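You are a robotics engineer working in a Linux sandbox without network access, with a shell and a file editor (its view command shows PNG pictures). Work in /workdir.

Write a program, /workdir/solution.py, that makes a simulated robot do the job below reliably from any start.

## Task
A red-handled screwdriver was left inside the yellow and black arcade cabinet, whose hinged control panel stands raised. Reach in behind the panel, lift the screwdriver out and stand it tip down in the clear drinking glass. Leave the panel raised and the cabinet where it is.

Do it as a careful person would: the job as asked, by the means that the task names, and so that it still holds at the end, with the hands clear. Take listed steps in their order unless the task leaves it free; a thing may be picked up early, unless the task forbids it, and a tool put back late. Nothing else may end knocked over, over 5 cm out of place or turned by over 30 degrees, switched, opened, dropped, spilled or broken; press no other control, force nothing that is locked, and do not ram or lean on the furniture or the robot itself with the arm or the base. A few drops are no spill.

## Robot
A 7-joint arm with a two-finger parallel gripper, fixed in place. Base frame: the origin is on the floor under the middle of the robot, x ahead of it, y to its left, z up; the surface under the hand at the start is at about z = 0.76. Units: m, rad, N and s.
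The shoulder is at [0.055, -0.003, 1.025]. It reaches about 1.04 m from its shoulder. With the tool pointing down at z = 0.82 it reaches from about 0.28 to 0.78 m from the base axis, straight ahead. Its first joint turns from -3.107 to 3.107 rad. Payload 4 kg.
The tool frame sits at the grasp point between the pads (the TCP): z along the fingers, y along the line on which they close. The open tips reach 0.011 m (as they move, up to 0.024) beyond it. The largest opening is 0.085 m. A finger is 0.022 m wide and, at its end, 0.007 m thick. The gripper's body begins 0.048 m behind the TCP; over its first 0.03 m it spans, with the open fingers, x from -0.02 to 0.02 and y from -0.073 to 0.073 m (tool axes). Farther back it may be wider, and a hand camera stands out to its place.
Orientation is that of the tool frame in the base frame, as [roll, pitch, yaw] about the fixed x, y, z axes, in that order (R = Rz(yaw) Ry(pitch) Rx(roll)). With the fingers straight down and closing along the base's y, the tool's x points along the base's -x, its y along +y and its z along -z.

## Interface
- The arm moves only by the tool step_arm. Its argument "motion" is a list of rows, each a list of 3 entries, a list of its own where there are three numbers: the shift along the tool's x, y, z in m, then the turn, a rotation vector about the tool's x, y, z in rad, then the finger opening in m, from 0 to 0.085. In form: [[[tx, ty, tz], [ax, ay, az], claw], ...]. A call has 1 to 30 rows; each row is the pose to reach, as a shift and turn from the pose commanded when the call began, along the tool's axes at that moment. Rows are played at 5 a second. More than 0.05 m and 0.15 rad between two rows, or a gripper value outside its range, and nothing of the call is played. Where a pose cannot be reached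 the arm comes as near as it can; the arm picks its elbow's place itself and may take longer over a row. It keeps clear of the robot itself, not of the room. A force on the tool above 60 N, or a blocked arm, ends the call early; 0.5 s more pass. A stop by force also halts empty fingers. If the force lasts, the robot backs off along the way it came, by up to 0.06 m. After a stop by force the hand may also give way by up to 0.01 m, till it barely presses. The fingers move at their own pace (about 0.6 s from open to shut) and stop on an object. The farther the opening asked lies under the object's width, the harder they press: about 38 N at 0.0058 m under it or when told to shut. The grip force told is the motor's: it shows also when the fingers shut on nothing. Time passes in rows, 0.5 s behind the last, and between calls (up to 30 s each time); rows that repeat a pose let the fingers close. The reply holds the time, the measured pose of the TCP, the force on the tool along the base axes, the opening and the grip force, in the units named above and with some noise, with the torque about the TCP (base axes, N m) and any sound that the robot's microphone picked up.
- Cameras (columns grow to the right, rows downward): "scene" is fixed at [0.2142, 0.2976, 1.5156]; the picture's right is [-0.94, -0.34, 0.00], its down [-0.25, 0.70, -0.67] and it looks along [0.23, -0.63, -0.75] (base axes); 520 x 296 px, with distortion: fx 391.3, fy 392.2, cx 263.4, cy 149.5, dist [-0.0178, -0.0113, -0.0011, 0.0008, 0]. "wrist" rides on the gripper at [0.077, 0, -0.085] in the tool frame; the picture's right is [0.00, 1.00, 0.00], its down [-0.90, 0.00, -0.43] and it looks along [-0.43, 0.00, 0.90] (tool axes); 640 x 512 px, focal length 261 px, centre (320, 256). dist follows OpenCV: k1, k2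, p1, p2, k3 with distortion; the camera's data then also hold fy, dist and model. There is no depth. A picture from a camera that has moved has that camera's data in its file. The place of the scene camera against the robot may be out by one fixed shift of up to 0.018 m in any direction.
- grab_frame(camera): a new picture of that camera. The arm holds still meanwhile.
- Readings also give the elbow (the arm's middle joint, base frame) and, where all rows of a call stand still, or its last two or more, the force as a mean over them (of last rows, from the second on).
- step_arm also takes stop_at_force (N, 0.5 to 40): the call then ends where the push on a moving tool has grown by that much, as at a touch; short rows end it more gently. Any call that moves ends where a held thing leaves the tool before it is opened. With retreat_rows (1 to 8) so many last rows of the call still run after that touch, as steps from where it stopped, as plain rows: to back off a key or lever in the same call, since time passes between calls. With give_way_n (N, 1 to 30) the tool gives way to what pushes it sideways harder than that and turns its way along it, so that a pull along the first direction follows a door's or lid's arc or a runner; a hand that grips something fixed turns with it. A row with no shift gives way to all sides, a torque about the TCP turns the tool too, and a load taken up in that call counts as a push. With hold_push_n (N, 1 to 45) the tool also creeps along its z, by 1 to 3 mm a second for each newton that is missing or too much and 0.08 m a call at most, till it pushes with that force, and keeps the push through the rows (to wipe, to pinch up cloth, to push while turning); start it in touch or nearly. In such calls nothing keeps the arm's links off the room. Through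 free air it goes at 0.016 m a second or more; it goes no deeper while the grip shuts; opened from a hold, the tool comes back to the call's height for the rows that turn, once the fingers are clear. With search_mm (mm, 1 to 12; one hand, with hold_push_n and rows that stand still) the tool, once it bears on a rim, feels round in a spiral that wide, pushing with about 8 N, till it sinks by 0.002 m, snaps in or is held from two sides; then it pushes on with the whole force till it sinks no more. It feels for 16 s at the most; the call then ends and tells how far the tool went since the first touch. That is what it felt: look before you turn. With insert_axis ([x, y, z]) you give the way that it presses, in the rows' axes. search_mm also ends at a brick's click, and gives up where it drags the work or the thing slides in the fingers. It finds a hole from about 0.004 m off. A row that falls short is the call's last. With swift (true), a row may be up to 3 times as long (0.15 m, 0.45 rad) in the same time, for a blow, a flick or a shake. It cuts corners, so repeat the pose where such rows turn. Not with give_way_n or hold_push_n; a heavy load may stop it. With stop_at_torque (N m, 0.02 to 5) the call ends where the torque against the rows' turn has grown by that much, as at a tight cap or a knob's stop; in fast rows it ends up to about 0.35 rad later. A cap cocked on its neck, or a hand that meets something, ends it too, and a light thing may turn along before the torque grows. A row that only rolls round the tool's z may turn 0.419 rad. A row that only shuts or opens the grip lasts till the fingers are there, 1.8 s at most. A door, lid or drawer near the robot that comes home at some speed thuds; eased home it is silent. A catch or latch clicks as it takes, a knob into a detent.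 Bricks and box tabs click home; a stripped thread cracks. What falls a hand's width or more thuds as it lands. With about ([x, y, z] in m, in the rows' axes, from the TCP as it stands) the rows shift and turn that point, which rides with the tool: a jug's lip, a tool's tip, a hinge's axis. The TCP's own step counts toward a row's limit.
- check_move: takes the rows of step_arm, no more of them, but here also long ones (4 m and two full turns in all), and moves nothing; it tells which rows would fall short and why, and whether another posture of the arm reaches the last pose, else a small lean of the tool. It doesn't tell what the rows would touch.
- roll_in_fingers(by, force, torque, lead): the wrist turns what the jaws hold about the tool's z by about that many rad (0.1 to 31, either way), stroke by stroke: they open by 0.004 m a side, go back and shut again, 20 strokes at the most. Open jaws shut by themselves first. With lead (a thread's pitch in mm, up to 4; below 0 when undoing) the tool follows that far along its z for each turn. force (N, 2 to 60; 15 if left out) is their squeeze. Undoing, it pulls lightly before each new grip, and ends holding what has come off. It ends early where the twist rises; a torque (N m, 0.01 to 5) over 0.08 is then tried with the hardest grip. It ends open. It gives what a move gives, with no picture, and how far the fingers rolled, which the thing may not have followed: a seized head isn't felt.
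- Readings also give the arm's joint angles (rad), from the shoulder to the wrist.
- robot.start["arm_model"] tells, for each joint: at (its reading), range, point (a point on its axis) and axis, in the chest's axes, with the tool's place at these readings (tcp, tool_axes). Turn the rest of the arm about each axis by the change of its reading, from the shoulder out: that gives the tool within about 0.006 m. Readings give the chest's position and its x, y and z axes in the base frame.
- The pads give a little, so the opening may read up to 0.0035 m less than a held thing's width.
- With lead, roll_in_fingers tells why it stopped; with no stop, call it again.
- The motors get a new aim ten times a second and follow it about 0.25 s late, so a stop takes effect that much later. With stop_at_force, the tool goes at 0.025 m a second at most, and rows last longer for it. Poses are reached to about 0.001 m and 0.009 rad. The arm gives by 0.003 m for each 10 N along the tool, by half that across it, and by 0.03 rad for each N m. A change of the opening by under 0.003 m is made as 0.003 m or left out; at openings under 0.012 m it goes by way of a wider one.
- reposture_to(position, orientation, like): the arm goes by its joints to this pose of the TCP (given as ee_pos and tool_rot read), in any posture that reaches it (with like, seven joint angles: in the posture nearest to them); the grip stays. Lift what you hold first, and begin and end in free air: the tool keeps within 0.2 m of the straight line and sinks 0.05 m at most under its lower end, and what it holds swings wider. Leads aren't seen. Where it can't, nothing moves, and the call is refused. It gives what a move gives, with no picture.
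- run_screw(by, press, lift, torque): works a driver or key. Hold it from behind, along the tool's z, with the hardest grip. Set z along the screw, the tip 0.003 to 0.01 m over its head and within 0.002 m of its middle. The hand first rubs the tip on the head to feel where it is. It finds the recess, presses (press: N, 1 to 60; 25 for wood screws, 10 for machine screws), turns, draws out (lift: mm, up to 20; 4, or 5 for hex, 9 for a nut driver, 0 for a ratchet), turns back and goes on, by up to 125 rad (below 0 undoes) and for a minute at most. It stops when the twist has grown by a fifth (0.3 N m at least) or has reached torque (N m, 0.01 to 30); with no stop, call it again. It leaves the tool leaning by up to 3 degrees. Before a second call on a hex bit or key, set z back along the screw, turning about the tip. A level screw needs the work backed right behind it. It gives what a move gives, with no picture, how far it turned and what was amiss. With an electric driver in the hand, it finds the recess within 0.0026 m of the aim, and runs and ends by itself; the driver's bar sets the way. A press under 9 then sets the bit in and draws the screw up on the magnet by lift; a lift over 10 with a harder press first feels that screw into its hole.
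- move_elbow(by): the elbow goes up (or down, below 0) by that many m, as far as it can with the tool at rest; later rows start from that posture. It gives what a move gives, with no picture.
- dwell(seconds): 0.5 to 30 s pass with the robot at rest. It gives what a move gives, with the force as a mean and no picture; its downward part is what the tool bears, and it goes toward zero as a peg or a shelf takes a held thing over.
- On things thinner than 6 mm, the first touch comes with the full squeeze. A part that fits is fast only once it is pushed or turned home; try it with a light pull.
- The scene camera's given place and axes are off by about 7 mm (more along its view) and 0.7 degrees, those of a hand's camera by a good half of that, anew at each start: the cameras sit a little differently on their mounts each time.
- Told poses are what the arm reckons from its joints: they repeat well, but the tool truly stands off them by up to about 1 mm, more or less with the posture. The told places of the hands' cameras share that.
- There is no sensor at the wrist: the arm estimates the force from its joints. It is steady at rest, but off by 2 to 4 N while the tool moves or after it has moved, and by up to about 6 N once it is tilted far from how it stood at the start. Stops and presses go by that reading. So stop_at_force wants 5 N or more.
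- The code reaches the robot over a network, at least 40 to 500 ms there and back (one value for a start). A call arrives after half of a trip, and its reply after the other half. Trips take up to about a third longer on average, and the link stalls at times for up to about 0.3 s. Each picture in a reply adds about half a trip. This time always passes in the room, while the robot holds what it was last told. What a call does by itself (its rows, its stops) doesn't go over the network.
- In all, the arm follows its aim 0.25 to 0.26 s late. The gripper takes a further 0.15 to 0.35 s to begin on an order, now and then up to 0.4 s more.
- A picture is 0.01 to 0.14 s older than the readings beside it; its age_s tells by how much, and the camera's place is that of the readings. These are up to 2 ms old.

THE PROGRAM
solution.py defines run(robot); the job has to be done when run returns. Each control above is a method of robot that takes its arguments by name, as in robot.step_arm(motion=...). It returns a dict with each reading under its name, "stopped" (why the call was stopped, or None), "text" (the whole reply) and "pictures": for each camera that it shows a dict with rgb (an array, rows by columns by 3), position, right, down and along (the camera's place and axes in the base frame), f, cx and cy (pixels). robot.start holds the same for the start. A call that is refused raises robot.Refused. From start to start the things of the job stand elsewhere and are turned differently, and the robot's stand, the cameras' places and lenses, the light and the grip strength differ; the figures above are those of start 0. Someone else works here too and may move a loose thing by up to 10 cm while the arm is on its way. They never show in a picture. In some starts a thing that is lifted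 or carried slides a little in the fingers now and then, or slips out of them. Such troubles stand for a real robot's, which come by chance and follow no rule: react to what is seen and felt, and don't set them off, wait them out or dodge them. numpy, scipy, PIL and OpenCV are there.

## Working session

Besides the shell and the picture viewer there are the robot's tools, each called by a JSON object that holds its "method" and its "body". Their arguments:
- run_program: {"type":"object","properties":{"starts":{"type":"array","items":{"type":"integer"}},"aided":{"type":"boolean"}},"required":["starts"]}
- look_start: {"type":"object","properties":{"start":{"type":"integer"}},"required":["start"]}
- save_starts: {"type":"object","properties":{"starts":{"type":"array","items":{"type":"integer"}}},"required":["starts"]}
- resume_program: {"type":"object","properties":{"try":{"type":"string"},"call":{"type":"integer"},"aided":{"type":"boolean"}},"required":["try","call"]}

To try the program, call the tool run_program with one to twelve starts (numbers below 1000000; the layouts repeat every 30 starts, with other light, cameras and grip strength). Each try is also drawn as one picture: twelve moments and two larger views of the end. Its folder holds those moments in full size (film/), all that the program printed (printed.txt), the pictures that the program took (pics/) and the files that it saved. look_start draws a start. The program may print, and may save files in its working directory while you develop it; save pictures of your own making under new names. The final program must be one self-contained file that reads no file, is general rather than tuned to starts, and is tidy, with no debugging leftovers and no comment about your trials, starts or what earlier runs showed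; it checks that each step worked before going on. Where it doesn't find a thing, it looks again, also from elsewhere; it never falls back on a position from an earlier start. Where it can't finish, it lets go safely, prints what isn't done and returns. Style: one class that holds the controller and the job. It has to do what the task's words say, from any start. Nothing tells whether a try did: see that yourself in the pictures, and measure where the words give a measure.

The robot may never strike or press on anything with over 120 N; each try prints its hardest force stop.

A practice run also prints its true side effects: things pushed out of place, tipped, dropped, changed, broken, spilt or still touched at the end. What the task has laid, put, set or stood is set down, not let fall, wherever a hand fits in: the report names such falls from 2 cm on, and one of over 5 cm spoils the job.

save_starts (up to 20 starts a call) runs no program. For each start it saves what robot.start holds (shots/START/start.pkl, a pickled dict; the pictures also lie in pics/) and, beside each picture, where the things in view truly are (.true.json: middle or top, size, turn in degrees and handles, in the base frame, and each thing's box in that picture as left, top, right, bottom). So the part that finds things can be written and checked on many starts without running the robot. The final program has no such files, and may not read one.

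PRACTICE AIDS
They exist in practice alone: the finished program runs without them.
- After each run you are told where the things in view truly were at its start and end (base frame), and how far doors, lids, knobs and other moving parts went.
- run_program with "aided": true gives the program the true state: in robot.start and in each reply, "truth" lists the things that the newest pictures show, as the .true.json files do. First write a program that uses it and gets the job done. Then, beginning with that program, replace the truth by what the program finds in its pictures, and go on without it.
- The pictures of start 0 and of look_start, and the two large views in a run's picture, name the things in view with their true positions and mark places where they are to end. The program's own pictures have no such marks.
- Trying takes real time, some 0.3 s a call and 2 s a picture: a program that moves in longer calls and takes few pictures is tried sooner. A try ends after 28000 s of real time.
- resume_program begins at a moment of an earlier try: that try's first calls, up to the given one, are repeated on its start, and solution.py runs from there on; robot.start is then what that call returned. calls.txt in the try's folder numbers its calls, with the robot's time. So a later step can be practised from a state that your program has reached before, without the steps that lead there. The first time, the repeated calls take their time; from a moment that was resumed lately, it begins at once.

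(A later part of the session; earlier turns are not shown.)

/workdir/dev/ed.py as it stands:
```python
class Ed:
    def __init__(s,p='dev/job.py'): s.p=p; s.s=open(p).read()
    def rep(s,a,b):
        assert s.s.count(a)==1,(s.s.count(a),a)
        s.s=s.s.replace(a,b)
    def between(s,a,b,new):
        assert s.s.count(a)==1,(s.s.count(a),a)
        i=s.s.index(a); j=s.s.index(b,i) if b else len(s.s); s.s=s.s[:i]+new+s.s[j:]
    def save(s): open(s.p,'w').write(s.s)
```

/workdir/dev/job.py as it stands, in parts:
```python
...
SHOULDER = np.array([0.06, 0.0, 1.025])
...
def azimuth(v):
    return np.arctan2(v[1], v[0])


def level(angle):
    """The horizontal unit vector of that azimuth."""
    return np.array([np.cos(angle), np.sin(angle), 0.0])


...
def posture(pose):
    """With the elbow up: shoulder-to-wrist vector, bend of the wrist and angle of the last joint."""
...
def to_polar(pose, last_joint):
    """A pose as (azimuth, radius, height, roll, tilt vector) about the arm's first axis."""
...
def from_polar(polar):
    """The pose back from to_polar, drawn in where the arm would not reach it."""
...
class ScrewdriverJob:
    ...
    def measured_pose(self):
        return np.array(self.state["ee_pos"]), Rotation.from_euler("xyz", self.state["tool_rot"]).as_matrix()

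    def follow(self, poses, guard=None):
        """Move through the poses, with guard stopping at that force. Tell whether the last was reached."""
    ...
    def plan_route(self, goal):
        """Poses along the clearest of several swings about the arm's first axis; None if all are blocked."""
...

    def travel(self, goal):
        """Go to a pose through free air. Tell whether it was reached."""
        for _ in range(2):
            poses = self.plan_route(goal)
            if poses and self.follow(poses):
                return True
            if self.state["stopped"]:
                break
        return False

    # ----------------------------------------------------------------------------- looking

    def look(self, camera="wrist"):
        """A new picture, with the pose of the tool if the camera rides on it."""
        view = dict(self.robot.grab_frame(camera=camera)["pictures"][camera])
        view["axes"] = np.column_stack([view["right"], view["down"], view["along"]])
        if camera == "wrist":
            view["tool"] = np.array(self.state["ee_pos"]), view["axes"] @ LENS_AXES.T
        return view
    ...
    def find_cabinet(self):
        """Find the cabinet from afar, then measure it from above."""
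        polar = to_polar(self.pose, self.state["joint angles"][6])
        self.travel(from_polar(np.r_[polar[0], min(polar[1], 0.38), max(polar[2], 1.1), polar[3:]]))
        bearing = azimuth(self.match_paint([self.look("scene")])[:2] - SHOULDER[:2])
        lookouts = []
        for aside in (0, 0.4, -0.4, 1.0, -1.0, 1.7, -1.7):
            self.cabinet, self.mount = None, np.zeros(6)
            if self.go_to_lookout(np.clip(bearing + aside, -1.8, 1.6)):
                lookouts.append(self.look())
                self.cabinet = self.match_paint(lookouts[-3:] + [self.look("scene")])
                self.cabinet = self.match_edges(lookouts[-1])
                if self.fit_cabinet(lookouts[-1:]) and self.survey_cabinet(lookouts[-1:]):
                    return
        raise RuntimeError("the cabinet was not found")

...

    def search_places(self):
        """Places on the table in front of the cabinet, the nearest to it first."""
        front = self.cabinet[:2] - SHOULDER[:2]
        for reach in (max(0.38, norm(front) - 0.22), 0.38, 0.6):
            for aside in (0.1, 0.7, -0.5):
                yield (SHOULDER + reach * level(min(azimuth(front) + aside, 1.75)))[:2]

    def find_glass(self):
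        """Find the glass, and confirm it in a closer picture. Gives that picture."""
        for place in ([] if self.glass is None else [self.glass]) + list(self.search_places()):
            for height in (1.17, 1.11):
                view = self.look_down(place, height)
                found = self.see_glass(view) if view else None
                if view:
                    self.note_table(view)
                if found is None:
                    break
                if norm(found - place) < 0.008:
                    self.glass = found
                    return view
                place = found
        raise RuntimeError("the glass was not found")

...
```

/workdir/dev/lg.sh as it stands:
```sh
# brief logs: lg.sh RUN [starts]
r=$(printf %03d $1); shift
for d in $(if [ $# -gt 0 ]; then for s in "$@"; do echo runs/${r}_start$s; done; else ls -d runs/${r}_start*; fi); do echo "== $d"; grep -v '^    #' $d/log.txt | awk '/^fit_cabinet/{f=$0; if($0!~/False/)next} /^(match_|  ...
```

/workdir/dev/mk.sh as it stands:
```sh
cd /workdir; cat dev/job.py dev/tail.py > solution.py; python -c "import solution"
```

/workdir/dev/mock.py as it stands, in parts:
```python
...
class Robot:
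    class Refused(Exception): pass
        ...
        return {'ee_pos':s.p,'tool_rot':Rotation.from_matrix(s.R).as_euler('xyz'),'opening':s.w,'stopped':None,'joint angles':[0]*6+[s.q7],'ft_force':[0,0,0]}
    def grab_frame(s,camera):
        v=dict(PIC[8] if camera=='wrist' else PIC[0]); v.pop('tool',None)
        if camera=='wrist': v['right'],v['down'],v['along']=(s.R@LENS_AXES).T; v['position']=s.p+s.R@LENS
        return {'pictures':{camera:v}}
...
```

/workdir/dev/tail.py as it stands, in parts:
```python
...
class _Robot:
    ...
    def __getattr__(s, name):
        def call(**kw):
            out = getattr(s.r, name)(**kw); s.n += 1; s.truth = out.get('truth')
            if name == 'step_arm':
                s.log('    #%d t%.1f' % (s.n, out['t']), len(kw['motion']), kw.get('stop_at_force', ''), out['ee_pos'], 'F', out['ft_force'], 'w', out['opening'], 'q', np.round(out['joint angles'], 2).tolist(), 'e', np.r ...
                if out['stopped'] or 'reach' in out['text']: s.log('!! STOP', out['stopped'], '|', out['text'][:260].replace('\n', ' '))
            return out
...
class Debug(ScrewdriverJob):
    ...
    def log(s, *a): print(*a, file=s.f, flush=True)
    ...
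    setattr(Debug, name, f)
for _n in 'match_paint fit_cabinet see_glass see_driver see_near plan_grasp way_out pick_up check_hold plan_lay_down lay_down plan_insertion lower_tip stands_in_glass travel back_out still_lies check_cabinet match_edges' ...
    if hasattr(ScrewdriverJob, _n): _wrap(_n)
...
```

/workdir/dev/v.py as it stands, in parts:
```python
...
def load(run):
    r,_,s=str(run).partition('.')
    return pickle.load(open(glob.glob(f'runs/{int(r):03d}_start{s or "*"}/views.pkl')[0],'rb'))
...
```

View /workdir/dev/m.png

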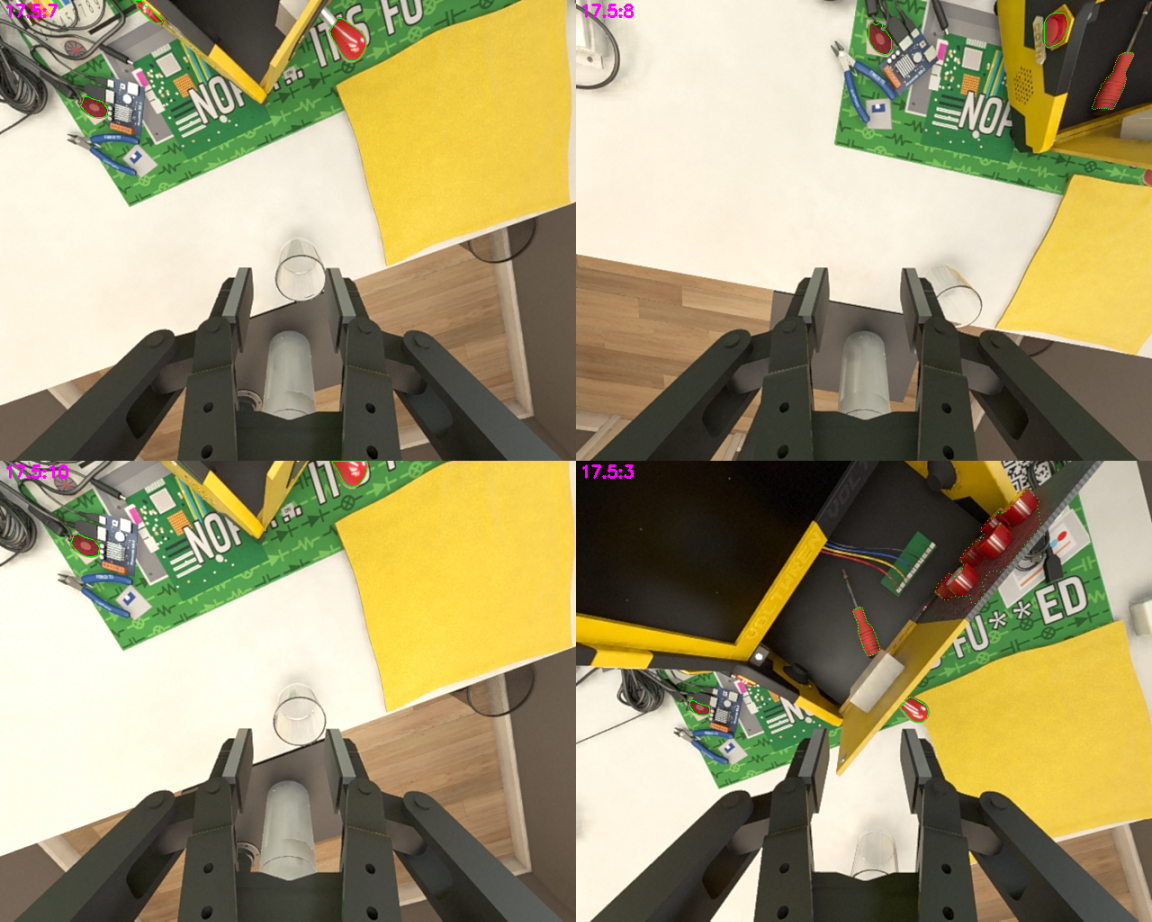

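```bash
cd /workdir; python - <<'EOF'
import pickle,numpy as np,re,glob,json
for k in range(30):
    s=pickle.load(open(f'shots/{k}/start.pkl','rb')); 
    g=None
    for f in glob.glob(f'shots/{k}/pics/*.true.json')+glob.glob(f'shots/{k}/*.true.json'):
        t=json.load(open(f)); t=t if isinstance(t,list) else t['things']
        for a in t:
            if a['name'] in('rinsing glass','beaker'): g=a.get('centre') or a.get('top') or g
    print(k,np.round(s['ee_pos'],2).tolist(),np.round(s['joint angles'],1).tolist(),g and ('glass r %.2f az %.2f'%(np.hypot(g[0]-.06,g[1]),np.arctan2(g[1],g[0]-.06))))
for d in sorted(glob.glob('runs/017*')+glob.glob('runs/012*')):
    Q=np.array([eval(m) for m in re.findall(r' q (\[.*?\])',open(d+'/log.txt').read())]); print(d[5:],'min',Q.min(0).round(1).tolist(),'max',Q.max(0).round(1).tolist())
EOF
grep -h STOP -A3 runs/017_start1[01]/log.txt | cut -c1-150
```

```text
0 [0.25, -0.35, 1.08] [-1.1, 0.2, 0.0, 1.5, -0.0, 1.4, -2.1] glass r 0.34 az -0.21
1 [0.45, -0.07, 1.09] [0.1, 0.2, 0.4, 1.5, -0.1, 1.5, -2.9] glass r 0.37 az -0.18
2 [0.14, -0.35, 1.09] [-1.3, 0.1, 0.0, 1.6, -0.0, 1.4, -1.8] glass r 0.26 az -0.71
3 [0.26, -0.33, 1.07] [-1.0, 0.2, 0.0, 1.6, -0.0, 1.4, -2.1] glass r 0.34 az -0.52
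4 [0.52, 0.16, 0.99] [-0.1, 0.6, -0.8, 1.4, 0.4, 1.3, 2.4] glass r 0.35 az -0.29
5 [0.54, 0.07, 1.01] [-0.4, 0.6, -1.0, 1.4, 0.5, 1.4, 2.6] glass r 0.24 az -0.47
6 [0.36, -0.32, 1.06] [-0.8, 0.3, 0.0, 1.4, -0.0, 1.4, -2.3] glass r 0.34 az -0.27
7 [0.48, 0.0, 1.02] [-0.8, 0.7, -1.5, 1.6, 0.7, 1.5, 2.4] glass r 0.37 az -0.41
8 [0.31, -0.34, 1.04] [-0.9, 0.3, 0.0, 1.5, -0.0, 1.3, -2.2] glass r 0.40 az -0.37
9 [0.46, -0.23, 1.06] [-0.1, 0.4, 0.7, 1.4, -0.2, 1.5, -2.4] glass r 0.34 az -0.82
10 [0.45, 0.1, 1.06] [-0.5, 0.4, -1.1, 1.5, 0.4, 1.4, 2.5] glass r 0.33 az -0.08
11 [0.14, -0.44, 1.04] [-1.4, 0.3, 0.0, 1.5, -0.0, 1.3, -1.7] glass r 0.28 az -0.69
12 [0.43, -0.15, 1.06] [-0.0, 0.2, 0.4, 1.6, -0.1, 1.4, -2.6] glass r 0.50 az -1.03
13 [0.29, -0.36, 1.09] [-1.0, 0.3, 0.0, 1.4, -0.0, 1.5, -2.1] glass r 0.37 az -0.49
14 [0.24, -0.39, 1.09] [-0.9, 0.3, 0.4, 1.4, -0.1, 1.5, -1.9] glass r 0.26 az -0.84
15 [0.53, -0.1, 1.01] [0.2, 0.5, 0.7, 1.4, -0.3, 1.3, -2.6] None
16 [0.54, 0.06, 0.99] [-0.4, 0.6, -0.9, 1.4, 0.5, 1.3, 2.6] None
17 [0.1, -0.36, 1.09] [-1.4, 0.1, 0.0, 1.6, 0.0, 1.4, -1.7] glass r 0.30 az -0.88
18 [0.44, -0.17, 1.09] [-0.0, 0.2, 0.5, 1.5, -0.1, 1.5, -2.6] glass r 0.23 az -0.18
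19 [0.3, -0.41, 1.01] [-1.0, 0.4, 0.0, 1.4, -0.0, 1.3, -2.1] glass r 0.32 az -0.58
20 [0.3, -0.34, 1.08] [-0.9, 0.3, 0.0, 1.4, -0.0, 1.4, -2.2] glass r 0.30 az -0.00
21 [0.48, -0.26, 1.01] [-0.3, 0.5, 0.5, 1.4, -0.2, 1.3, -2.4] glass r 0.20 az -0.50
22 [0.48, 0.26, 1.06] [0.4, 0.5, -0.3, 1.2, 0.1, 1.5, 2.5] glass r 0.36 az -0.20
23 [0.46, -0.1, 1.04] [0.2, 0.3, 0.6, 1.6, -0.2, 1.3, -2.7] glass r 0.34 az -0.60
24 [0.43, -0.15, 1.07] [-0.0, 0.2, 0.5, 1.5, -0.1, 1.4, -2.6] glass r 0.25 az -0.39
25 [-0.13, 0.35, 1.09] [1.3, 0.4, -1.2, 1.4, 0.4, 1.5, 0.7] glass r 0.37 az 1.69
26 [0.37, -0.22, 0.99] [-0.3, 0.2, 0.4, 1.8, -0.1, 1.1, -2.4] glass r 0.28 az -0.45
27 [0.42, 0.22, 1.08] [0.2, 0.3, -0.5, 1.4, 0.2, 1.5, 2.4] glass r 0.58 az 0.56
28 [0.38, -0.25, 1.01] [-0.4, 0.3, 0.3, 1.7, -0.1, 1.2, -2.4] glass r 0.47 az -1.06
29 [0.27, -0.38, 1.0] [-1.1, 0.3, 0.0, 1.6, 0.0, 1.2, -2.1] glass r 0.36 az -0.24
012_start2 min [-1.3, -0.3, -0.4, 0.5, -0.5, 0.5, -2.6] max [0.2, 1.0, 0.4, 2.1, 0.8, 1.7, 1.4]
012_start25 min [0.0, -0.3, -1.8, 0.2, -0.6, 0.3, -2.3] max [1.3, 1.6, -0.6, 2.3, 1.2, 1.8, 1.3]
012_start27 min [-0.2, -0.3, -1.4, 0.2, -0.3, 0.6, -1.5] max [0.7, 1.4, 0.0, 2.1, 1.1, 2.0, 2.5]
012_start8 min [-0.9, -0.3, -0.4, 0.4, -0.6, 0.5, -2.2] max [0.2, 1.0, 0.2, 2.1, 0.9, 1.8, 2.4]
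017_start10 min [-1.4, -0.4, -1.5, 0.8, -0.6, 0.7, -2.8] max [0.5, 1.0, -0.3, 2.1, 1.0, 1.7, 2.6]
017_start11 min [-1.5, -0.3, -1.0, 0.3, -0.2, 0.5, -1.7] max [-0.0, 1.1, 0.1, 2.3, 1.0, 1.8, 1.8]
017_start13 min [-1.0, -0.3, -0.3, 0.7, -0.5, 0.5, -2.6] max [0.6, 1.0, 0.3, 2.2, 0.6, 1.6, 1.4]
017_start25 min [-0.2, -0.3, -2.0, 0.2, -0.6, 0.7, -1.6] max [1.3, 1.4, -0.6, 2.0, 1.1, 1.8, 1.3]
017_start3 min [-1.0, -0.3, -0.4, 0.7, -0.6, 0.4, -2.1] max [0.0, 1.0, 0.3, 2.2, 0.9, 1.6, 2.5]
017_start5 min [-1.4, -0.3, -1.1, 0.7, -0.5, 0.7, -1.6] max [-0.2, 1.0, -0.4, 2.1, 0.6, 1.7, 2.7]
017_start6 min [-0.8, -0.3, -0.4, 0.7, -0.8, 0.4, -2.3] max [0.3, 1.0, 0.4, 2.2, 0.8, 1.7, 2.5]
017_start7 min [-3.1, -1.0, -2.4, 1.0, -1.3, 0.7, -0.6] max [-0.8, 0.7, -1.2, 2.0, 0.7, 1.9, 2.5]
!! STOP stopped in row 4: the held thing left the tool; the commanded pose is now the measured one | t: 125.3 ee_pos: [0.3764, 0.2018, 0.9913] tool_ro
travel (([0.3763 0.2010 0.9886],R)) -> False  28.8s
lay_down () -> None  28.9s
    #38 t131.3 25  [0.3233, 0.168, 0.9655] F [2.1, 0.4, 1.3] w 0.0 q [-0.55, 0.14, -1.21, 2.1, 0.18, 0.87, -0.19] e [0.1, -0.04, 1.44]
--
!! STOP stopped in row 7: the held thing left the tool; the commanded pose is now the measured one | t: 129.9 ee_pos: [0.4215, -0.1296, 1.0308] tool_r
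travel (([0.4200 -0.1269 0.9887],R)) -> False  19.3s
lay_down () -> None  19.4s
    #44 t134.9 21  [0.3619, -0.1088, 0.9654] F [2.2, -2.0, -1.9] w 0.0 q [-0.52, 0.05, -0.18, 2.1, 0.01, 0.87, -0.0] e [0.08, -0.02, 1.45]
--
!! STOP stopped in row 3: the force on the tool changed by as much as was asked; the commanded pose now lies on the row's line, as far along as the to
lower_tip (R) -> True  13.5s
    #65 t192.4 1  [0.2704, -0.1977, 0.8977] F [1.2, -0.3, -2.1] w 0.0448 q [-0.9, 0.39, -0.89, 2.32, 0.97, 1.06, 0.53] e [0.15, -0.13, 1.41]
    #66 t193.2 1  [0.2704, -0.1977, 0.8977] F [1.1, -0.2, -2.2] w 0.0448 q [-0.9, 0.39, -0.89, 2.32, 0.97, 1.06, 0.53] e [0.15, -0.13, 1.41]
```

```bash
cd /workdir; python - <<'EOF'
import sys; sys.path.insert(0,'dev')
from ed import Ed
e=Ed()
e.between("    def travel(self, goal):","    # ----------------------------------------------------------------------------- looking",'''    def square_up(self):
        """Draw the hand in and up, and there bring the arm to its plain posture with the elbow on top."""
        bearing, reach, height, roll, _, _ = to_polar(self.pose, self.state["joint angles"][6])
        poses = self.plan_route(from_polar(np.r_[bearing, min(reach, 0.4), max(height, 1.1), np.clip(roll, -2.6, 2.6), 0, 0]))
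        if poses and self.follow(poses):
            with suppress(self.robot.Refused):
                self.state = self.robot.reposture_to(
                    position=self.state["ee_pos"], orientation=self.state["tool_rot"],
                    like=[bearing, 0.2, 0.0, 1.6, 0.0, 1.3, posture(self.pose)[2]])
                self.pose = self.measured_pose()

    def travel(self, goal):
        """Go to a pose through free air. Tell whether it was reached."""
        for attempt in range(2):
            if attempt and abs(self.state["joint angles"][2]) > 0.8:
                self.square_up()
            poses = self.plan_route(goal)
            if poses and self.follow(poses):
                return True
            if self.state["stopped"]:
                break
        return False

''')
e.rep('''        polar = to_polar(self.pose, self.state["joint angles"][6])
        self.travel(from_polar(np.r_[polar[0], min(polar[1], 0.38), max(polar[2], 1.1), polar[3:]]))
        bearing =''','''        self.square_up()
        bearing =''')
e.between("    def search_places(self):","    def find_glass",'''    def search_places(self):
        """Places on the table between the robot and the cabinet, then beside those."""
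        front = self.cabinet[:2] - SHOULDER[:2]
        for aside in (0.1, 0.7, -0.5):
            for reach in (max(0.28, norm(front) - 0.34), max(0.44, norm(front) - 0.2), 0.2):
                yield (SHOULDER + reach * level(min(azimuth(front) + aside, 1.75)))[:2]

''')
e.rep("for height in (1.17, 1.11):","for height in (1.17, 1.11, 1.11):")
e.save()
s=open('dev/mock.py').read()
if 'reposture_to' not in s:
    s=s.replace("    def grab_frame(s,camera):","    def reposture_to(s,position,orientation,like): raise s.Refused()\n    def grab_frame(s,camera):"); open('dev/mock.py','w').write(s)
s=open('dev/tail.py').read()
s=s.replace("if name == 'step_arm':\n                s.log('    #%d t%.1f' % (s.n, out['t']), len(kw['motion']),","if name in ('step_arm', 'reposture_to'):\n                s.log('    #%d t%.1f' % (s.n, out['t']), len(kw.get('motion', '')),").replace("match_edges'.split()","match_edges square_up'.split()"); open('dev/tail.py','w').write(s)
EOF
sh dev/mk.sh; python dev/mock.py 0 25 2>&1 | tail -12
```

```text
    r=world(k); t=time.time(); j=Mock(r); j.run()
                                          ~~~~~^^
  File "/workdir/dev/job.py", line 1053, in run
    self.find_cabinet()
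    ~~~~~~~~~~~~~~~~~^^
  File "/workdir/dev/job.py", line 568, in find_cabinet
    self.square_up()
    ~~~~~~~~~~~~~~^^
  File "/workdir/dev/job.py", line 387, in square_up
    bearing, reach, height, roll, _, _ = to_polar(self.pose, self.state["joint angles"][6])
    ^^^^^^^^^^^^^^^^^^^^^^^^^^^^^^^^^^
ValueError: too many values to unpack (expected 6)
```

```bash
cd /workdir; python - <<'EOF'
import sys; sys.path.insert(0,'dev')
from ed import Ed
e=Ed()
e.between("        bearing, reach, height, roll, _, _ =","        if poses and self.follow(poses):\n            with",'''        bearing, reach, height, roll = to_polar(self.pose, self.state["joint angles"][6])[:4].tolist()
        roll = min(max(roll, -2.6), 2.6)
        poses = self.plan_route(from_polar(np.array([bearing, min(reach, 0.4), max(height, 1.1), roll, 0, 0, 0])))
''')
e.rep("like=[bearing, 0.2, 0.0, 1.6, 0.0, 1.3, posture(self.pose)[2]])","like=[bearing, 0.2, 0.0, 1.6, 0.0, 1.3, roll])")
e.save()
EOF
sh dev/mk.sh; python dev/mock.py 0 25 2>&1 | tail -12
```

```text
  grasp (0.02, array([-0.011, -0.001,  0.528]), 0.009)
  let go at [ 0.4   -0.048  0.891] tip [ 0.389 -0.083  0.772]
The screwdriver stands tip down in the glass.
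The cabinet stands in its place with the panel raised.
0 calls 49 max strain 0.023 max q7 2.45 17s
  grasp (0.069, array([-0.541,  0.13 ,  0.047]), 0.0045)
  let go at [0.286 0.438 0.788] tip [0.354 0.44  0.767]
  grasp (0.02, array([-0.003, -0.016,  0.517]), 0.009)
  let go at [-0.005  0.365  0.891] tip [0.032 0.365 0.772]
The screwdriver stands tip down in the glass.
The cabinet stands in its place with the panel raised.
25 calls 49 max strain 0.023 max q7 2.25 16s
```

{"method": "run_program", "body": {"starts": [5,7,21,18,14,15,16]}}

```text
start 5: the program ran to its end; ended at 205 s after 67 calls; force stops 0; side effects: none; picture: runs/018_start5/film.png
truly, at the start (base frame, m): red nut driver middle [0.661, -0.236, 0.793], turned -90.0 degrees; beaker top [0.272, -0.107, 0.772], turned 133.0 degrees; coin button middle [0.629, -0.08, 0.875], slid to -0.0 (shut 0.0, open 0.003); screen link lead middle [0.736, -0.036, 0.988]; nippers handle middle [0.553, 0.117, 0.767], turned to -0.0 degrees (shut 0.0, open 14.0); blue nippers middle [0.582, 0.108, 0.767], turned -129.0 degrees; circuit board middle [0.609, 0.048, 0.769], turned -38.0 degrees; video plug middle [0.641, 0.075, 0.768], turned -38.0 degrees; board power plug middle [0.652, 0.059, 0.767], turned -38.0 degrees; board power lead middle [0.68, 0.104, 0.777]; inline switch box middle [0.675, 0.121, 0.768], turned 23.0 degrees; barrel plug middle [0.669, 0.017, 0.767], turned -139.0 degrees; thin white cable middle [0.768, -0.021, 0.865]; arcade power cord middle [0.742, 0.179, 0.777]; blue-tied video cable middle [0.75, 0.178, 0.776], turned 176.0 degrees; white jack plug middle [0.761, 0.108, 0.768], turned 171.0 degrees
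truly, at the end (base frame, m): red nut driver middle [0.272, -0.1, 0.83], turned -168.0 degrees; beaker top [0.272, -0.107, 0.772], turned 133.0 degrees; joystick middle [0.526, -0.255, 0.888], turned to -0.9 degrees (shut 0.0, open -12.0); arcade control panel middle [0.601, -0.301, 0.893], turned to 75.0 degrees (shut 0.0, open 75.0); y button middle [0.609, -0.348, 0.914], slid to -0.0 (shut 0.0, open 0.003); x button middle [0.628, -0.381, 0.918], slid to -0.0 (shut 0.0, open 0.003); a button middle [0.634, -0.379, 0.881], slid to -0.0 (shut 0.0, open 0.003); l button middle [0.648, -0.413, 0.91], slid to -0.0 (shut 0.0, open 0.003); arcade cabinet middle [0.709, -0.247, 0.959], turned -60.0 degrees; coin button middle [0.629, -0.08, 0.875], slid to -0.0 (shut 0.0, open 0.003); screen link lead middle [0.736, -0.036, 0.988]; microfibre cloth middle [0.352, -0.423, 0.763], its own corners [[0.188, -0.253, 0.763], [0.185, -0.577, 0.764], [0.508, -0.585, 0.765], [0.51, -0.262, 0.767]], 100% lying open; rinsing glass middle [0.272, -0.107, 0.806], turned 133.0 degrees; thin white cable middle [0.768, -0.021, 0.865]; speaker cord middle [0.844, -0.467, 1.056]; barrel plug middle [0.669, 0.017, 0.767], turned -139.0 degrees
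truly, parts that move: coin button slides from 0 (shut) to 3 (open) mm: -0 at the start, -0 to -0 on the way, -0 at the end; nippers handle turns from 0 (shut) to 14 (open) degrees: -0 at the start, -0 to -0 on the way, -0 at the end; joystick turns from 0 (shut) to -12 (open) degrees: -0.9 at the start, -0.9 to -0.9 on the way, -0.9 at the end; arcade control panel turns from 0 (shut) to 75 (open) degrees: 75 at the start, 75 to 75 on the way, 75 at the end; y button slides from 0 (shut) to 3 (open) mm: -0 at the start, -0 to -0 on the way, -0 at the end; x button slides from 0 (shut) to 3 (open) mm: -0 at the start, -0 to -0 on the way, -0 at the end; b button slides from 0 (shut) to 3 (open) mm: -0 at the start, -0 to -0 on the way, -0 at the end; a button slides from 0 (shut) to 3 (open) mm: -0 at the start, -0 to -0 on the way, -0 at the end
The screwdriver stands tip down in the glass.
The cabinet stands in its place with the panel raised.

start 7: the program ran to its end; ended at 336 s after 120 calls; force stops 0; side effects: none; picture: runs/018_start7/film.png
truly, at the start (base frame, m): red nut driver middle [0.661, -0.236, 0.793], turned -90.0 degrees; beaker top [0.397, -0.148, 0.772], turned -15.0 degrees; coin button middle [0.629, -0.08, 0.875], slid to -0.0 (shut 0.0, open 0.003); circuit board middle [0.609, 0.048, 0.769], turned -38.0 degrees; rinsing glass middle [0.397, -0.148, 0.806], turned -15.0 degrees; nippers handle middle [0.553, 0.117, 0.767], turned to -0.0 degrees (shut 0.0, open 14.0); blue nippers middle [0.582, 0.108, 0.767], turned -129.0 degrees; joystick middle [0.526, -0.255, 0.888], turned to -0.9 degrees (shut 0.0, open -12.0); video plug middle [0.641, 0.075, 0.768], turned -38.0 degrees; board power plug middle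 [0.652, 0.06, 0.767], turned -38.0 degrees; barrel plug middle [0.669, 0.017, 0.767], turned -139.0 degrees; thin white cable middle [0.768, -0.021, 0.865]; board power lead middle [0.68, 0.104, 0.777]; inline switch box middle [0.675, 0.121, 0.768], turned 23.0 degrees; arcade control panel middle [0.601, -0.301, 0.893], turned to 75.0 degrees (shut 0.0, open 75.0); arcade cabinet middle [0.709, -0.247, 0.959], turned -60.0 degrees
truly, at the end (base frame, m): red nut driver middle [0.438, 0.012, 0.827], turned -84.0 degrees; rinsing glass middle [0.397, -0.148, 0.806], turned -15.0 degrees; nippers handle middle [0.553, 0.117, 0.767], turned to -0.0 degrees (shut 0.0, open 14.0); blue nippers middle [0.582, 0.108, 0.767], turned -129.0 degrees; circuit board middle [0.609, 0.048, 0.769], turned -38.0 degrees; joystick middle [0.526, -0.255, 0.888], turned to -0.9 degrees (shut 0.0, open -12.0); arcade control panel middle [0.601, -0.301, 0.893], turned to 75.0 degrees (shut 0.0, open 75.0); arcade power cord middle [0.742, 0.179, 0.777]; blue-tied video cable middle [0.75, 0.179, 0.776], turned 176.0 degrees; braided cable middle [0.785, 0.081, 0.777]; arcade video cord middle [0.792, 0.083, 0.784]; arcade cabinet middle [0.709, -0.247, 0.959], turned -60.0 degrees
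truly, parts that move: coin button slides from 0 (shut) to 3 (open) mm: -0 at the start, -0 to -0 on the way, -0 at the end; nippers handle turns from 0 (shut) to 14 (open) degrees: -0 at the start, -0 to -0 on the way, -0 at the end; joystick turns from 0 (shut) to -12 (open) degrees: -0.9 at the start, -0.9 to -0.9 on the way, -0.9 at the end; arcade control panel turns from 0 (shut) to 75 (open) degrees: 75 at the start, 75 to 75 on the way, 75 at the end; y button slides from 0 (shut) to 3 (open) mm: -0 at the start, -0 to -0 on the way, -0 at the end; x button slides from 0 (shut) to 3 (open) mm: -0 at the start, -0 to -0 on the way, -0 at the end; b button slides from 0 (shut) to 3 (open) mm: -0 at the start, -0 to -0 on the way, -0 at the end; a button slides from 0 (shut) to 3 (open) mm: -0 at the start, -0 to -0 on the way, -0 at the end
Not done: the screwdriver was not found.

start 21: the program ran to its end; ended at 214 s after 69 calls; force stops 0; side effects: none; picture: runs/018_start21/film.png
truly, at the start (base frame, m): red nut driver middle [0.661, -0.236, 0.793], turned -90.0 degrees; joystick middle [0.526, -0.255, 0.888], turned to -0.9 degrees (shut 0.0, open -12.0); arcade control panel middle [0.601, -0.301, 0.893], turned to 75.0 degrees (shut 0.0, open 75.0); y button middle [0.61, -0.348, 0.914], slid to -0.0 (shut 0.0, open 0.003); b button middle [0.616, -0.346, 0.876], slid to -0.0 (shut 0.0, open 0.003); start button middle [0.596, -0.276, 0.811], slid to -0.0 (shut 0.0, open 0.003); a button middle [0.634, -0.379, 0.881], slid to -0.0 (shut 0.0, open 0.003); select button middle [0.625, -0.325, 0.811], slid to -0.0 (shut 0.0, open 0.003); coin button middle [0.629, -0.08, 0.875], slid to -0.0 (shut 0.0, open 0.003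); arcade cabinet middle [0.709, -0.247, 0.959], turned -60.0 degrees; microfibre cloth middle [0.353, -0.423, 0.763], its own corners [[0.188, -0.253, 0.763], [0.185, -0.577, 0.764], [0.508, -0.585, 0.765], [0.51, -0.262, 0.767]], 100% lying open; screen link lead middle [0.736, -0.036, 0.988]; rinsing glass middle [0.232, -0.094, 0.806], turned -169.0 degrees; usb extension cable middle [0.683, -0.527, 0.769], turned 149.0 degrees; thin white cable middle [0.768, -0.021, 0.865]; task lamp switch middle [0.496, -0.612, 0.788], slid to 0.0 (shut 0.0, open 0.007)
truly, at the end (base frame, m): red nut driver middle [0.236, -0.088, 0.83], turned -8.0 degrees; joystick middle [0.526, -0.255, 0.888], turned to -0.9 degrees (shut 0.0, open -12.0); arcade control panel middle [0.601, -0.301, 0.893], turned to 75.0 degrees (shut 0.0, open 75.0); y button middle [0.61, -0.348, 0.914], slid to -0.0 (shut 0.0, open 0.003); x button middle [0.628, -0.381, 0.918], slid to -0.0 (shut 0.0, open 0.003); a button middle [0.634, -0.379, 0.881], slid to -0.0 (shut 0.0, open 0.003); l button middle [0.648, -0.413, 0.91], slid to -0.0 (shut 0.0, open 0.003); arcade cabinet middle [0.709, -0.247, 0.959], turned -60.0 degrees; coin button middle [0.629, -0.08, 0.875], slid to -0.0 (shut 0.0, open 0.003); screen link lead middle [0.736, -0.036, 0.988]; microfibre cloth middle [0.352, -0.423, 0.763], its own corners [[0.188, -0.253, 0.763], [0.185, -0.577, 0.764], [0.508, -0.585, 0.765], [0.51, -0.262, 0.767]], 100% lying open; thin white cable middle [0.768, -0.021, 0.865]; speaker cord middle [0.844, -0.467, 1.056]; rinsing glass middle [0.232, -0.094, 0.806], turned -169.0 degrees; barrel plug middle [0.669, 0.017, 0.767], turned -139.0 degrees; circuit board middle [0.609, 0.048, 0.769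], turned -38.0 degrees
truly, parts that move: joystick turns from 0 (shut) to -12 (open) degrees: -0.9 at the start, -0.9 to -0.9 on the way, -0.9 at the end; arcade control panel turns from 0 (shut) to 75 (open) degrees: 75 at the start, 75 to 75 on the way, 75 at the end; y button slides from 0 (shut) to 3 (open) mm: -0 at the start, -0 to -0 on the way, -0 at the end; b button slides from 0 (shut) to 3 (open) mm: -0 at the start, -0 to -0 on the way, -0 at the end; start button slides from 0 (shut) to 3 (open) mm: -0 at the start, -0 to -0 on the way, -0 at the end; a button slides from 0 (shut) to 3 (open) mm: -0 at the start, -0 to -0 on the way, -0 at the end; select button slides from 0 (shut) to 3 (open) mm: -0 at the start, -0 to -0 on the way, -0 at the end; coin button slides from 0 (shut) to 3 (open) mm: -0 at the start, -0 to -0 on the way, -0 at the end
The screwdriver stands tip down in the glass.
The cabinet stands in its place with the panel raised.

start 18: the program ran to its end; ended at 196 s after 69 calls; force stops 0; side effects: none; picture: runs/018_start18/film.png
truly, at the start (base frame, m): red nut driver middle [0.661, -0.186, 0.793], turned -90.0 degrees; beaker top [0.289, -0.041, 0.772], turned 132.0 degrees; joystick middle [0.526, -0.205, 0.888], turned to -0.9 degrees (shut 0.0, open -12.0); arcade control panel middle [0.601, -0.251, 0.893], turned to 75.0 degrees (shut 0.0, open 75.0); b button middle [0.616, -0.296, 0.876], slid to -0.0 (shut 0.0, open 0.003); coin button middle [0.629, -0.03, 0.875], slid to -0.0 (shut 0.0, open 0.003); start button middle [0.596, -0.226, 0.811], slid to -0.0 (shut 0.0, open 0.003); arcade cabinet middle [0.709, -0.197, 0.959], turned -60.0 degrees; select button middle [0.625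, -0.275, 0.811], slid to -0.0 (shut 0.0, open 0.003); rinsing glass middle [0.289, -0.041, 0.806], turned 132.0 degrees; screen link lead middle [0.736, 0.014, 0.988]; microfibre cloth middle [0.353, -0.373, 0.763], its own corners [[0.188, -0.203, 0.763], [0.185, -0.527, 0.764], [0.508, -0.535, 0.765], [0.51, -0.212, 0.767]], 100% lying open; thin white cable middle [0.768, 0.029, 0.865]
truly, at the end (base frame, m): red nut driver middle [0.29, -0.034, 0.83], turned -152.0 degrees; joystick middle [0.526, -0.205, 0.888], turned to -0.9 degrees (shut 0.0, open -12.0); arcade control panel middle [0.601, -0.251, 0.893], turned to 75.0 degrees (shut 0.0, open 75.0); y button middle [0.609, -0.298, 0.914], slid to -0.0 (shut 0.0, open 0.003); x button middle [0.628, -0.331, 0.918], slid to -0.0 (shut 0.0, open 0.003); a button middle [0.634, -0.329, 0.881], slid to -0.0 (shut 0.0, open 0.003); l button middle [0.648, -0.363, 0.91], slid to -0.0 (shut 0.0, open 0.003); arcade cabinet middle [0.709, -0.197, 0.959], turned -60.0 degrees; coin button middle [0.629, -0.03, 0.875], slid to -0.0 (shut 0.0, open 0.003); screen link lead middle [0.736, 0.014, 0.988]; microfibre cloth middle [0.353, -0.373, 0.763], its own corners [[0.188, -0.203, 0.763], [0.185, -0.527, 0.764], [0.508, -0.535, 0.765], [0.51, -0.212, 0.767]], 100% lying open; rinsing glass middle [0.289, -0.041, 0.806], turned 132.0 degrees; thin white cable middle [0.768, 0.029, 0.865]; speaker cord middle [0.844, -0.417, 1.056]; barrel plug middle [0.669, 0.067, 0.767], turned -139.0 degrees; circuit board middle [0.609, 0.098, 0.769], turned -38.0 degrees
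truly, parts that move: joystick turns from 0 (shut) to -12 (open) degrees: -0.9 at the start, -0.9 to -0.9 on the way, -0.9 at the end; arcade control panel turns from 0 (shut) to 75 (open) degrees: 75 at the start, 75 to 75 on the way, 75 at the end; b button slides from 0 (shut) to 3 (open) mm: -0 at the start, -0 to -0 on the way, -0 at the end; coin button slides from 0 (shut) to 3 (open) mm: -0 at the start, -0 to -0 on the way, -0 at the end; start button slides from 0 (shut) to 3 (open) mm: -0 at the start, -0 to -0 on the way, -0 at the end; select button slides from 0 (shut) to 3 (open) mm: -0 at the start, -0 to -0 on the way, -0 at the end; y button slides from 0 (shut) to 3 (open) mm: -0 at the start, -0 to -0 on the way, -0 at the end; x button slides from 0 (shut) to 3 (open) mm: -0 at the start, -0 to -0 on the way, -0 at the end
The screwdriver stands tip down in the glass.
The cabinet stands in its place with the panel raised.

start 14: the program ran to its end; ended at 441 s after 152 calls; force stops 0; side effects: none; picture: runs/018_start14/film.png
truly, at the start (base frame, m): red nut driver middle [0.661, -0.236, 0.793], turned -90.0 degrees; microfibre cloth middle [0.353, -0.423, 0.763], its own corners [[0.188, -0.253, 0.763], [0.185, -0.577, 0.764], [0.508, -0.585, 0.765], [0.51, -0.262, 0.767]], 100% lying open; rinsing glass middle [0.233, -0.192, 0.806], turned -95.0 degrees; joystick middle [0.526, -0.255, 0.888], turned to -0.9 degrees (shut 0.0, open -12.0); y button middle [0.61, -0.348, 0.914], slid to -0.0 (shut 0.0, open 0.003); arcade control panel middle [0.601, -0.301, 0.893], turned to 75.0 degrees (shut 0.0, open 75.0); x button middle [0.628, -0.381, 0.918], slid to -0.0 (shut 0.0, open 0.003); b button middle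 [0.616, -0.346, 0.876], slid to -0.0 (shut 0.0, open 0.003); a button middle [0.634, -0.379, 0.881], slid to -0.0 (shut 0.0, open 0.003)
truly, at the end (base frame, m): red nut driver middle [0.228, -0.198, 0.83], turned 113.0 degrees; joystick middle [0.526, -0.255, 0.888], turned to -0.9 degrees (shut 0.0, open -12.0); arcade control panel middle [0.601, -0.301, 0.893], turned to 75.0 degrees (shut 0.0, open 75.0); y button middle [0.61, -0.348, 0.914], slid to -0.0 (shut 0.0, open 0.003); x button middle [0.628, -0.381, 0.918], slid to -0.0 (shut 0.0, open 0.003); b button middle [0.616, -0.346, 0.876], slid to -0.0 (shut 0.0, open 0.003); a button middle [0.634, -0.379, 0.881], slid to -0.0 (shut 0.0, open 0.003); l button middle [0.648, -0.413, 0.91], slid to -0.0 (shut 0.0, open 0.003); arcade cabinet middle [0.709, -0.247, 0.959], turned -60.0 degrees; microfibre cloth middle [0.353, -0.423, 0.763], its own corners [[0.188, -0.253, 0.763], [0.185, -0.577, 0.764], [0.508, -0.585, 0.765], [0.51, -0.262, 0.767]], 100% lying open; rinsing glass middle [0.233, -0.192, 0.806], turned -95.0 degrees; barrel plug middle [0.669, 0.017, 0.767], turned -139.0 degrees; circuit board middle [0.609, 0.048, 0.769], turned -38.0 degrees; usb extension cable middle [0.683, -0.527, 0.769], turned 149.0 degrees
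truly, parts that move: joystick turns from 0 (shut) to -12 (open) degrees: -0.9 at the start, -0.9 to -0.9 on the way, -0.9 at the end; y button slides from 0 (shut) to 3 (open) mm: -0 at the start, -0 to -0 on the way, -0 at the end; arcade control panel turns from 0 (shut) to 75 (open) degrees: 75 at the start, 75 to 75 on the way, 75 at the end; x button slides from 0 (shut) to 3 (open) mm: -0 at the start, -0 to -0 on the way, -0 at the end; b button slides from 0 (shut) to 3 (open) mm: -0 at the start, -0 to -0 on the way, -0 at the end; a button slides from 0 (shut) to 3 (open) mm: -0 at the start, -0 to -0 on the way, -0 at the end; start button slides from 0 (shut) to 3 (open) mm: -0 at the start, -0 to -0 on the way, -0 at the end; select button slides from 0 (shut) to 3 (open) mm: -0 at the start, -0 to -0 on the way, -0 at the end
The screwdriver stands tip down in the glass.
The cabinet stands in its place with the panel raised.

start 15: the program ran to its end; ended at 227 s after 67 calls; force stops 0; side effects: none; picture: runs/018_start15/film.png
truly, at the start (base frame, m): red nut driver middle [0.661, -0.286, 0.793], turned -90.0 degrees; coin button middle [0.629, -0.13, 0.875], slid to -0.0 (shut 0.0, open 0.003); joystick middle [0.526, -0.305, 0.888], turned to -0.9 degrees (shut 0.0, open -12.0); circuit board middle [0.609, -0.002, 0.769], turned -38.0 degrees; thin white cable middle [0.768, -0.071, 0.865]; blue nippers middle [0.582, 0.058, 0.767], turned -129.0 degrees; barrel plug middle [0.669, -0.033, 0.767], turned -139.0 degrees; arcade control panel middle [0.601, -0.351, 0.893], turned to 75.0 degrees (shut 0.0, open 75.0); arcade cabinet middle [0.709, -0.297, 0.959], turned -60.0 degrees; board power plug middle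 [0.652, 0.01, 0.767], turned -38.0 degrees; video plug middle [0.641, 0.025, 0.768], turned -38.0 degrees; nippers handle middle [0.553, 0.067, 0.767], turned to -0.0 degrees (shut 0.0, open 14.0); board power lead middle [0.68, 0.054, 0.777]; inline power switch middle [0.671, 0.07, 0.777], slid to 0.0 (shut 0.0, open 0.006); y button middle [0.61, -0.398, 0.914], slid to -0.0 (shut 0.0, open 0.003); inline switch box middle [0.675, 0.071, 0.768], turned 23.0 degrees
truly, at the end (base frame, m): red nut driver middle [0.29, -0.137, 0.83], turned -152.0 degrees; joystick middle [0.526, -0.305, 0.888], turned to -0.9 degrees (shut 0.0, open -12.0); arcade control panel middle [0.601, -0.351, 0.893], turned to 75.0 degrees (shut 0.0, open 75.0); y button middle [0.61, -0.398, 0.914], slid to -0.0 (shut 0.0, open 0.003); x button middle [0.628, -0.431, 0.918], slid to -0.0 (shut 0.0, open 0.003); b button middle [0.616, -0.396, 0.876], slid to -0.0 (shut 0.0, open 0.003); a button middle [0.634, -0.429, 0.881], slid to -0.0 (shut 0.0, open 0.003); arcade cabinet middle [0.709, -0.297, 0.959], turned -60.0 degrees; l button middle [0.648, -0.463, 0.91], slid to -0.0 (shut 0.0, open 0.003); rinsing glass middle [0.289, -0.144, 0.806], turned -121.0 degrees; microfibre cloth middle [0.353, -0.473, 0.763], its own corners [[0.188, -0.303, 0.763], [0.185, -0.627, 0.764], [0.508, -0.635, 0.765], [0.51, -0.312, 0.767]], 100% lying open; speaker cord middle [0.844, -0.517, 1.056]; barrel plug middle [0.669, -0.033, 0.767], turned -139.0 degrees; circuit board middle [0.609, -0.002, 0.769], turned -38.0 degrees; usb extension cable middle [0.683, -0.577, 0.769], turned 149.0 degrees; board power plug middle [0.652, 0.01, 0.767], turned -38.0 degrees
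truly, parts that move: coin button slides from 0 (shut) to 3 (open) mm: -0 at the start, -0 to -0 on the way, -0 at the end; joystick turns from 0 (shut) to -12 (open) degrees: -0.9 at the start, -0.9 to -0.9 on the way, -0.9 at the end; arcade control panel turns from 0 (shut) to 75 (open) degrees: 75 at the start, 75 to 75 on the way, 75 at the end; nippers handle turns from 0 (shut) to 14 (open) degrees: -0 at the start, -0 to -0 on the way, -0 at the end; inline power switch slides from 0 (shut) to 6 (open) mm: 0 at the start, 0 to 0 on the way, 0 at the end; y button slides from 0 (shut) to 3 (open) mm: -0 at the start, -0 to -0 on the way, -0 at the end; b button slides from 0 (shut) to 3 (open) mm: -0 at the start, -0 to -0 on the way, -0 at the end; x button slides from 0 (shut) to 3 (open) mm: -0 at the start, -0 to -0 on the way, -0 at the end
The screwdriver stands tip down in the glass.
The cabinet stands in its place with the panel raised.

start 16: the program ran to its end; ended at 199 s after 69 calls; force stops 0; side effects: none; picture: runs/018_start16/film.png
truly, at the start (base frame, m): red nut driver middle [0.661, -0.236, 0.793], turned -90.0 degrees; coin button middle [0.629, -0.08, 0.875], slid to -0.0 (shut 0.0, open 0.003); screen link lead middle [0.736, -0.036, 0.988]; blue nippers middle [0.582, 0.108, 0.767], turned -129.0 degrees; nippers handle middle [0.553, 0.117, 0.767], turned to -0.0 degrees (shut 0.0, open 14.0); circuit board middle [0.609, 0.048, 0.769], turned -38.0 degrees; video plug middle [0.641, 0.075, 0.768], turned -38.0 degrees; board power plug middle [0.652, 0.059, 0.767], turned -38.0 degrees; inline power switch middle [0.671, 0.12, 0.777], slid to 0.0 (shut 0.0, open 0.006); board power lead middle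 [0.68, 0.104, 0.777]; barrel plug middle [0.669, 0.017, 0.767], turned -139.0 degrees; inline switch box middle [0.675, 0.121, 0.768], turned 23.0 degrees; thin white cable middle [0.768, -0.021, 0.865]; braided jack plug middle [0.7, 0.179, 0.77], turned 70.0 degrees; arcade power cord middle [0.742, 0.179, 0.777]; white jack plug middle [0.761, 0.108, 0.768], turned 171.0 degrees
truly, at the end (base frame, m): red nut driver middle [0.288, -0.061, 0.829], turned 60.0 degrees; beaker top [0.29, -0.054, 0.772], turned 96.0 degrees; joystick middle [0.526, -0.255, 0.888], turned to -0.9 degrees (shut 0.0, open -12.0); arcade control panel middle [0.601, -0.301, 0.893], turned to 75.0 degrees (shut 0.0, open 75.0); y button middle [0.609, -0.348, 0.914], slid to -0.0 (shut 0.0, open 0.003); x button middle [0.628, -0.381, 0.918], slid to -0.0 (shut 0.0, open 0.003); b button middle [0.616, -0.346, 0.876], slid to -0.0 (shut 0.0, open 0.003); a button middle [0.634, -0.379, 0.881], slid to -0.0 (shut 0.0, open 0.003); l button middle [0.648, -0.413, 0.91], slid to -0.0 (shut 0.0, open 0.003); arcade cabinet middle [0.709, -0.247, 0.959], turned -60.0 degrees; microfibre cloth middle [0.352, -0.423, 0.763], its own corners [[0.188, -0.253, 0.763], [0.185, -0.577, 0.764], [0.508, -0.585, 0.765], [0.51, -0.262, 0.767]], 100% lying open; rinsing glass middle [0.29, -0.054, 0.806], turned 96.0 degrees; barrel plug middle [0.669, 0.017, 0.767], turned -139.0 degrees; circuit board middle [0.609, 0.048, 0.769], turned -38.0 degrees; usb extension cable middle [0.683, -0.527, 0.769], turned 149.0 degrees
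truly, parts that move: coin button slides from 0 (shut) to 3 (open) mm: -0 at the start, -0 to -0 on the way, -0 at the end; nippers handle turns from 0 (shut) to 14 (open) degrees: -0 at the start, -0 to -0 on the way, -0 at the end; inline power switch slides from 0 (shut) to 6 (open) mm: 0 at the start, 0 to 0 on the way, 0 at the end; joystick turns from 0 (shut) to -12 (open) degrees: -0.9 at the start, -0.9 to -0.9 on the way, -0.9 at the end; arcade control panel turns from 0 (shut) to 75 (open) degrees: 75 at the start, 75 to 75 on the way, 75 at the end; y button slides from 0 (shut) to 3 (open) mm: -0 at the start, -0 to -0 on the way, -0 at the end; x button slides from 0 (shut) to 3 (open) mm: -0 at the start, -0 to -0 on the way, -0 at the end; b button slides from 0 (shut) to 3 (open) mm: -0 at the start, -0 to -0 on the way, -0 at the end
The screwdriver stands tip down in the glass.
The cabinet stands in its place with the panel raised.
```

```bash
cd /workdir; W=200 sh dev/lg.sh 18 7 | sed -n '4,60p'; W=130 sh dev/lg.sh 18 14 | grep -c STOP
```

```text
see_glass (V7) -> [0.3969 -0.1472]  0.1s
see_glass (V8) -> [0.3974 -0.1476]  0.1s
see_driver (V9) -> ([0.5945 -0.2342 0.7968],[0.9986 -0.0135 -0.0507]) centre [0.6614 -0.2351 0.7934] 0.3s
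plan_grasp () -> (0.0690,[-0.5279 0.1233 0.0508],0.0045)  7.5s
see_driver (V10) -> ([0.5934 -0.2347 0.7967],[0.9987 -0.0073 -0.0505]) centre [0.6603 -0.2352 0.7933] 0.7s
still_lies (0.0018) -> True  2.9s
pick_up () -> None held ([-0.0672 0.0000 0.0063],[0.9846 -0.0000 0.1750]) 67.7s
plan_lay_down () -> ([0.4200 0.1059 0.7889],R)  0.1s
see_glass (V11) -> None  0.1s
check_hold (V11) -> False held ([-0.0672 0.0000 0.0063],[0.9846 -0.0000 0.1750]) 0.0s
lay_down () -> None  24.3s
see_driver (V12) -> ([0.4200 0.0459 0.7735],[-0.0006 0.9988 -0.0486]) centre [0.4200 0.1129 0.7702] 0.4s
plan_grasp () -> (0.0200,[-0.0140 0.0002 0.4827],0.0090)  0.1s
see_driver (V13) -> ([0.4198 0.0458 0.7737],[0.0007 0.9988 -0.0487]) centre [0.4199 0.1127 0.7704] 0.7s
still_lies (0.0018) -> True  2.2s
!! STOP stopped in row 7: the held thing left the tool; the commanded pose is now the measured one | t: 153.6 ee_pos: [0.4204, 0.0574, 0.8195] tool_rot: [3.142, -0.483, 1.555] ft_force: [1.4, 1.0, -0.
back_out  -> None  7.2s
pick_up () -> None held None 26.2s
lay_down () -> None  0.0s
see_driver (V14) -> ([0.4273 0.0437 0.7736],[-0.0142 0.9986 -0.0512]) centre [0.4264 0.1106 0.7702] 0.2s
plan_grasp () -> (0.0200,[0.0108 -0.0024 0.5624],0.0090)  0.1s
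see_driver (V15) -> ([0.4274 0.0433 0.7736],[-0.0156 0.9986 -0.0500]) centre [0.4263 0.1102 0.7702] 0.5s
still_lies (0.0018) -> True  1.3s
pick_up () -> None held ([-0.0170 -0.0000 0.0063],[0.8200 0.0000 0.5724]) 22.8s
!! STOP stopped in row 4: the held thing left the tool; the commanded pose is now the measured one | t: 193.9 ee_pos: [0.4268, 0.0539, 1.0137] tool_rot: [3.134, -0.56, 1.599] ft_force: [1.2, 0.4, -0.8
travel (([0.3974 -0.1844 1.0010],R)) -> False  1.6s
lay_down () -> None  0.0s
see_driver (V16) -> None  0.0s
see_driver (V17) -> ([0.4469 -0.0024 0.7746],[-0.4697 0.8804 -0.0663]) centre [0.4155 0.0566 0.7702] 0.5s
see_driver (V18) -> None  0.0s
see_driver (V19) -> None  0.0s
see_driver (V20) -> ([0.4453 0.0023 0.7743],[-0.5681 0.8205 -0.0637]) centre [0.4072 0.0572 0.7700] 0.8s
see_driver (V21) -> None  0.1s
see_driver (V22) -> ([0.4299 0.0022 0.7736],[0.5807 0.8123 -0.0544]) centre [0.4688 0.0566 0.7700] 0.3s
see_driver (V23) -> None  0.1s
see_driver (V24) -> ([0.6144 0.0769 0.7743],[0.6239 0.7796 -0.0543]) centre [0.6562 0.1292 0.7706] 1.0s
see_driver (V25) -> None  0.4s
see_driver (V26) -> None  0.0s
see_driver (V27) -> None  0.0s
see_driver (V28) -> ([0.6104 0.0800 0.7740],[0.6652 0.7447 -0.0542]) centre [0.6549 0.1299 0.7704] 0.3s
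see_driver (V29) -> None  0.3s
see_driver (V30) -> None  0.0s
see_driver (V31) -> ([0.4312 0.0044 0.7737],[0.6072 0.7936 -0.0379]) centre [0.4719 0.0576 0.7711] 0.3s
see_driver (V32) -> None  0.0s
see_driver (V33) -> ([0.4353 0.0048 0.7734],[0.3410 0.9395 -0.0318]) centre [0.4582 0.0677 0.7713] 0.3s
see_driver (V34) -> None  0.0s
see_driver (V35) -> ([0.4300 0.0055 0.7736],[0.7087 0.7041 -0.0439]) centre [0.4775 0.0527 0.7707] 0.3s
see_driver (V36) -> None  0.0s
lay_down () -> None  0.0s
5
```

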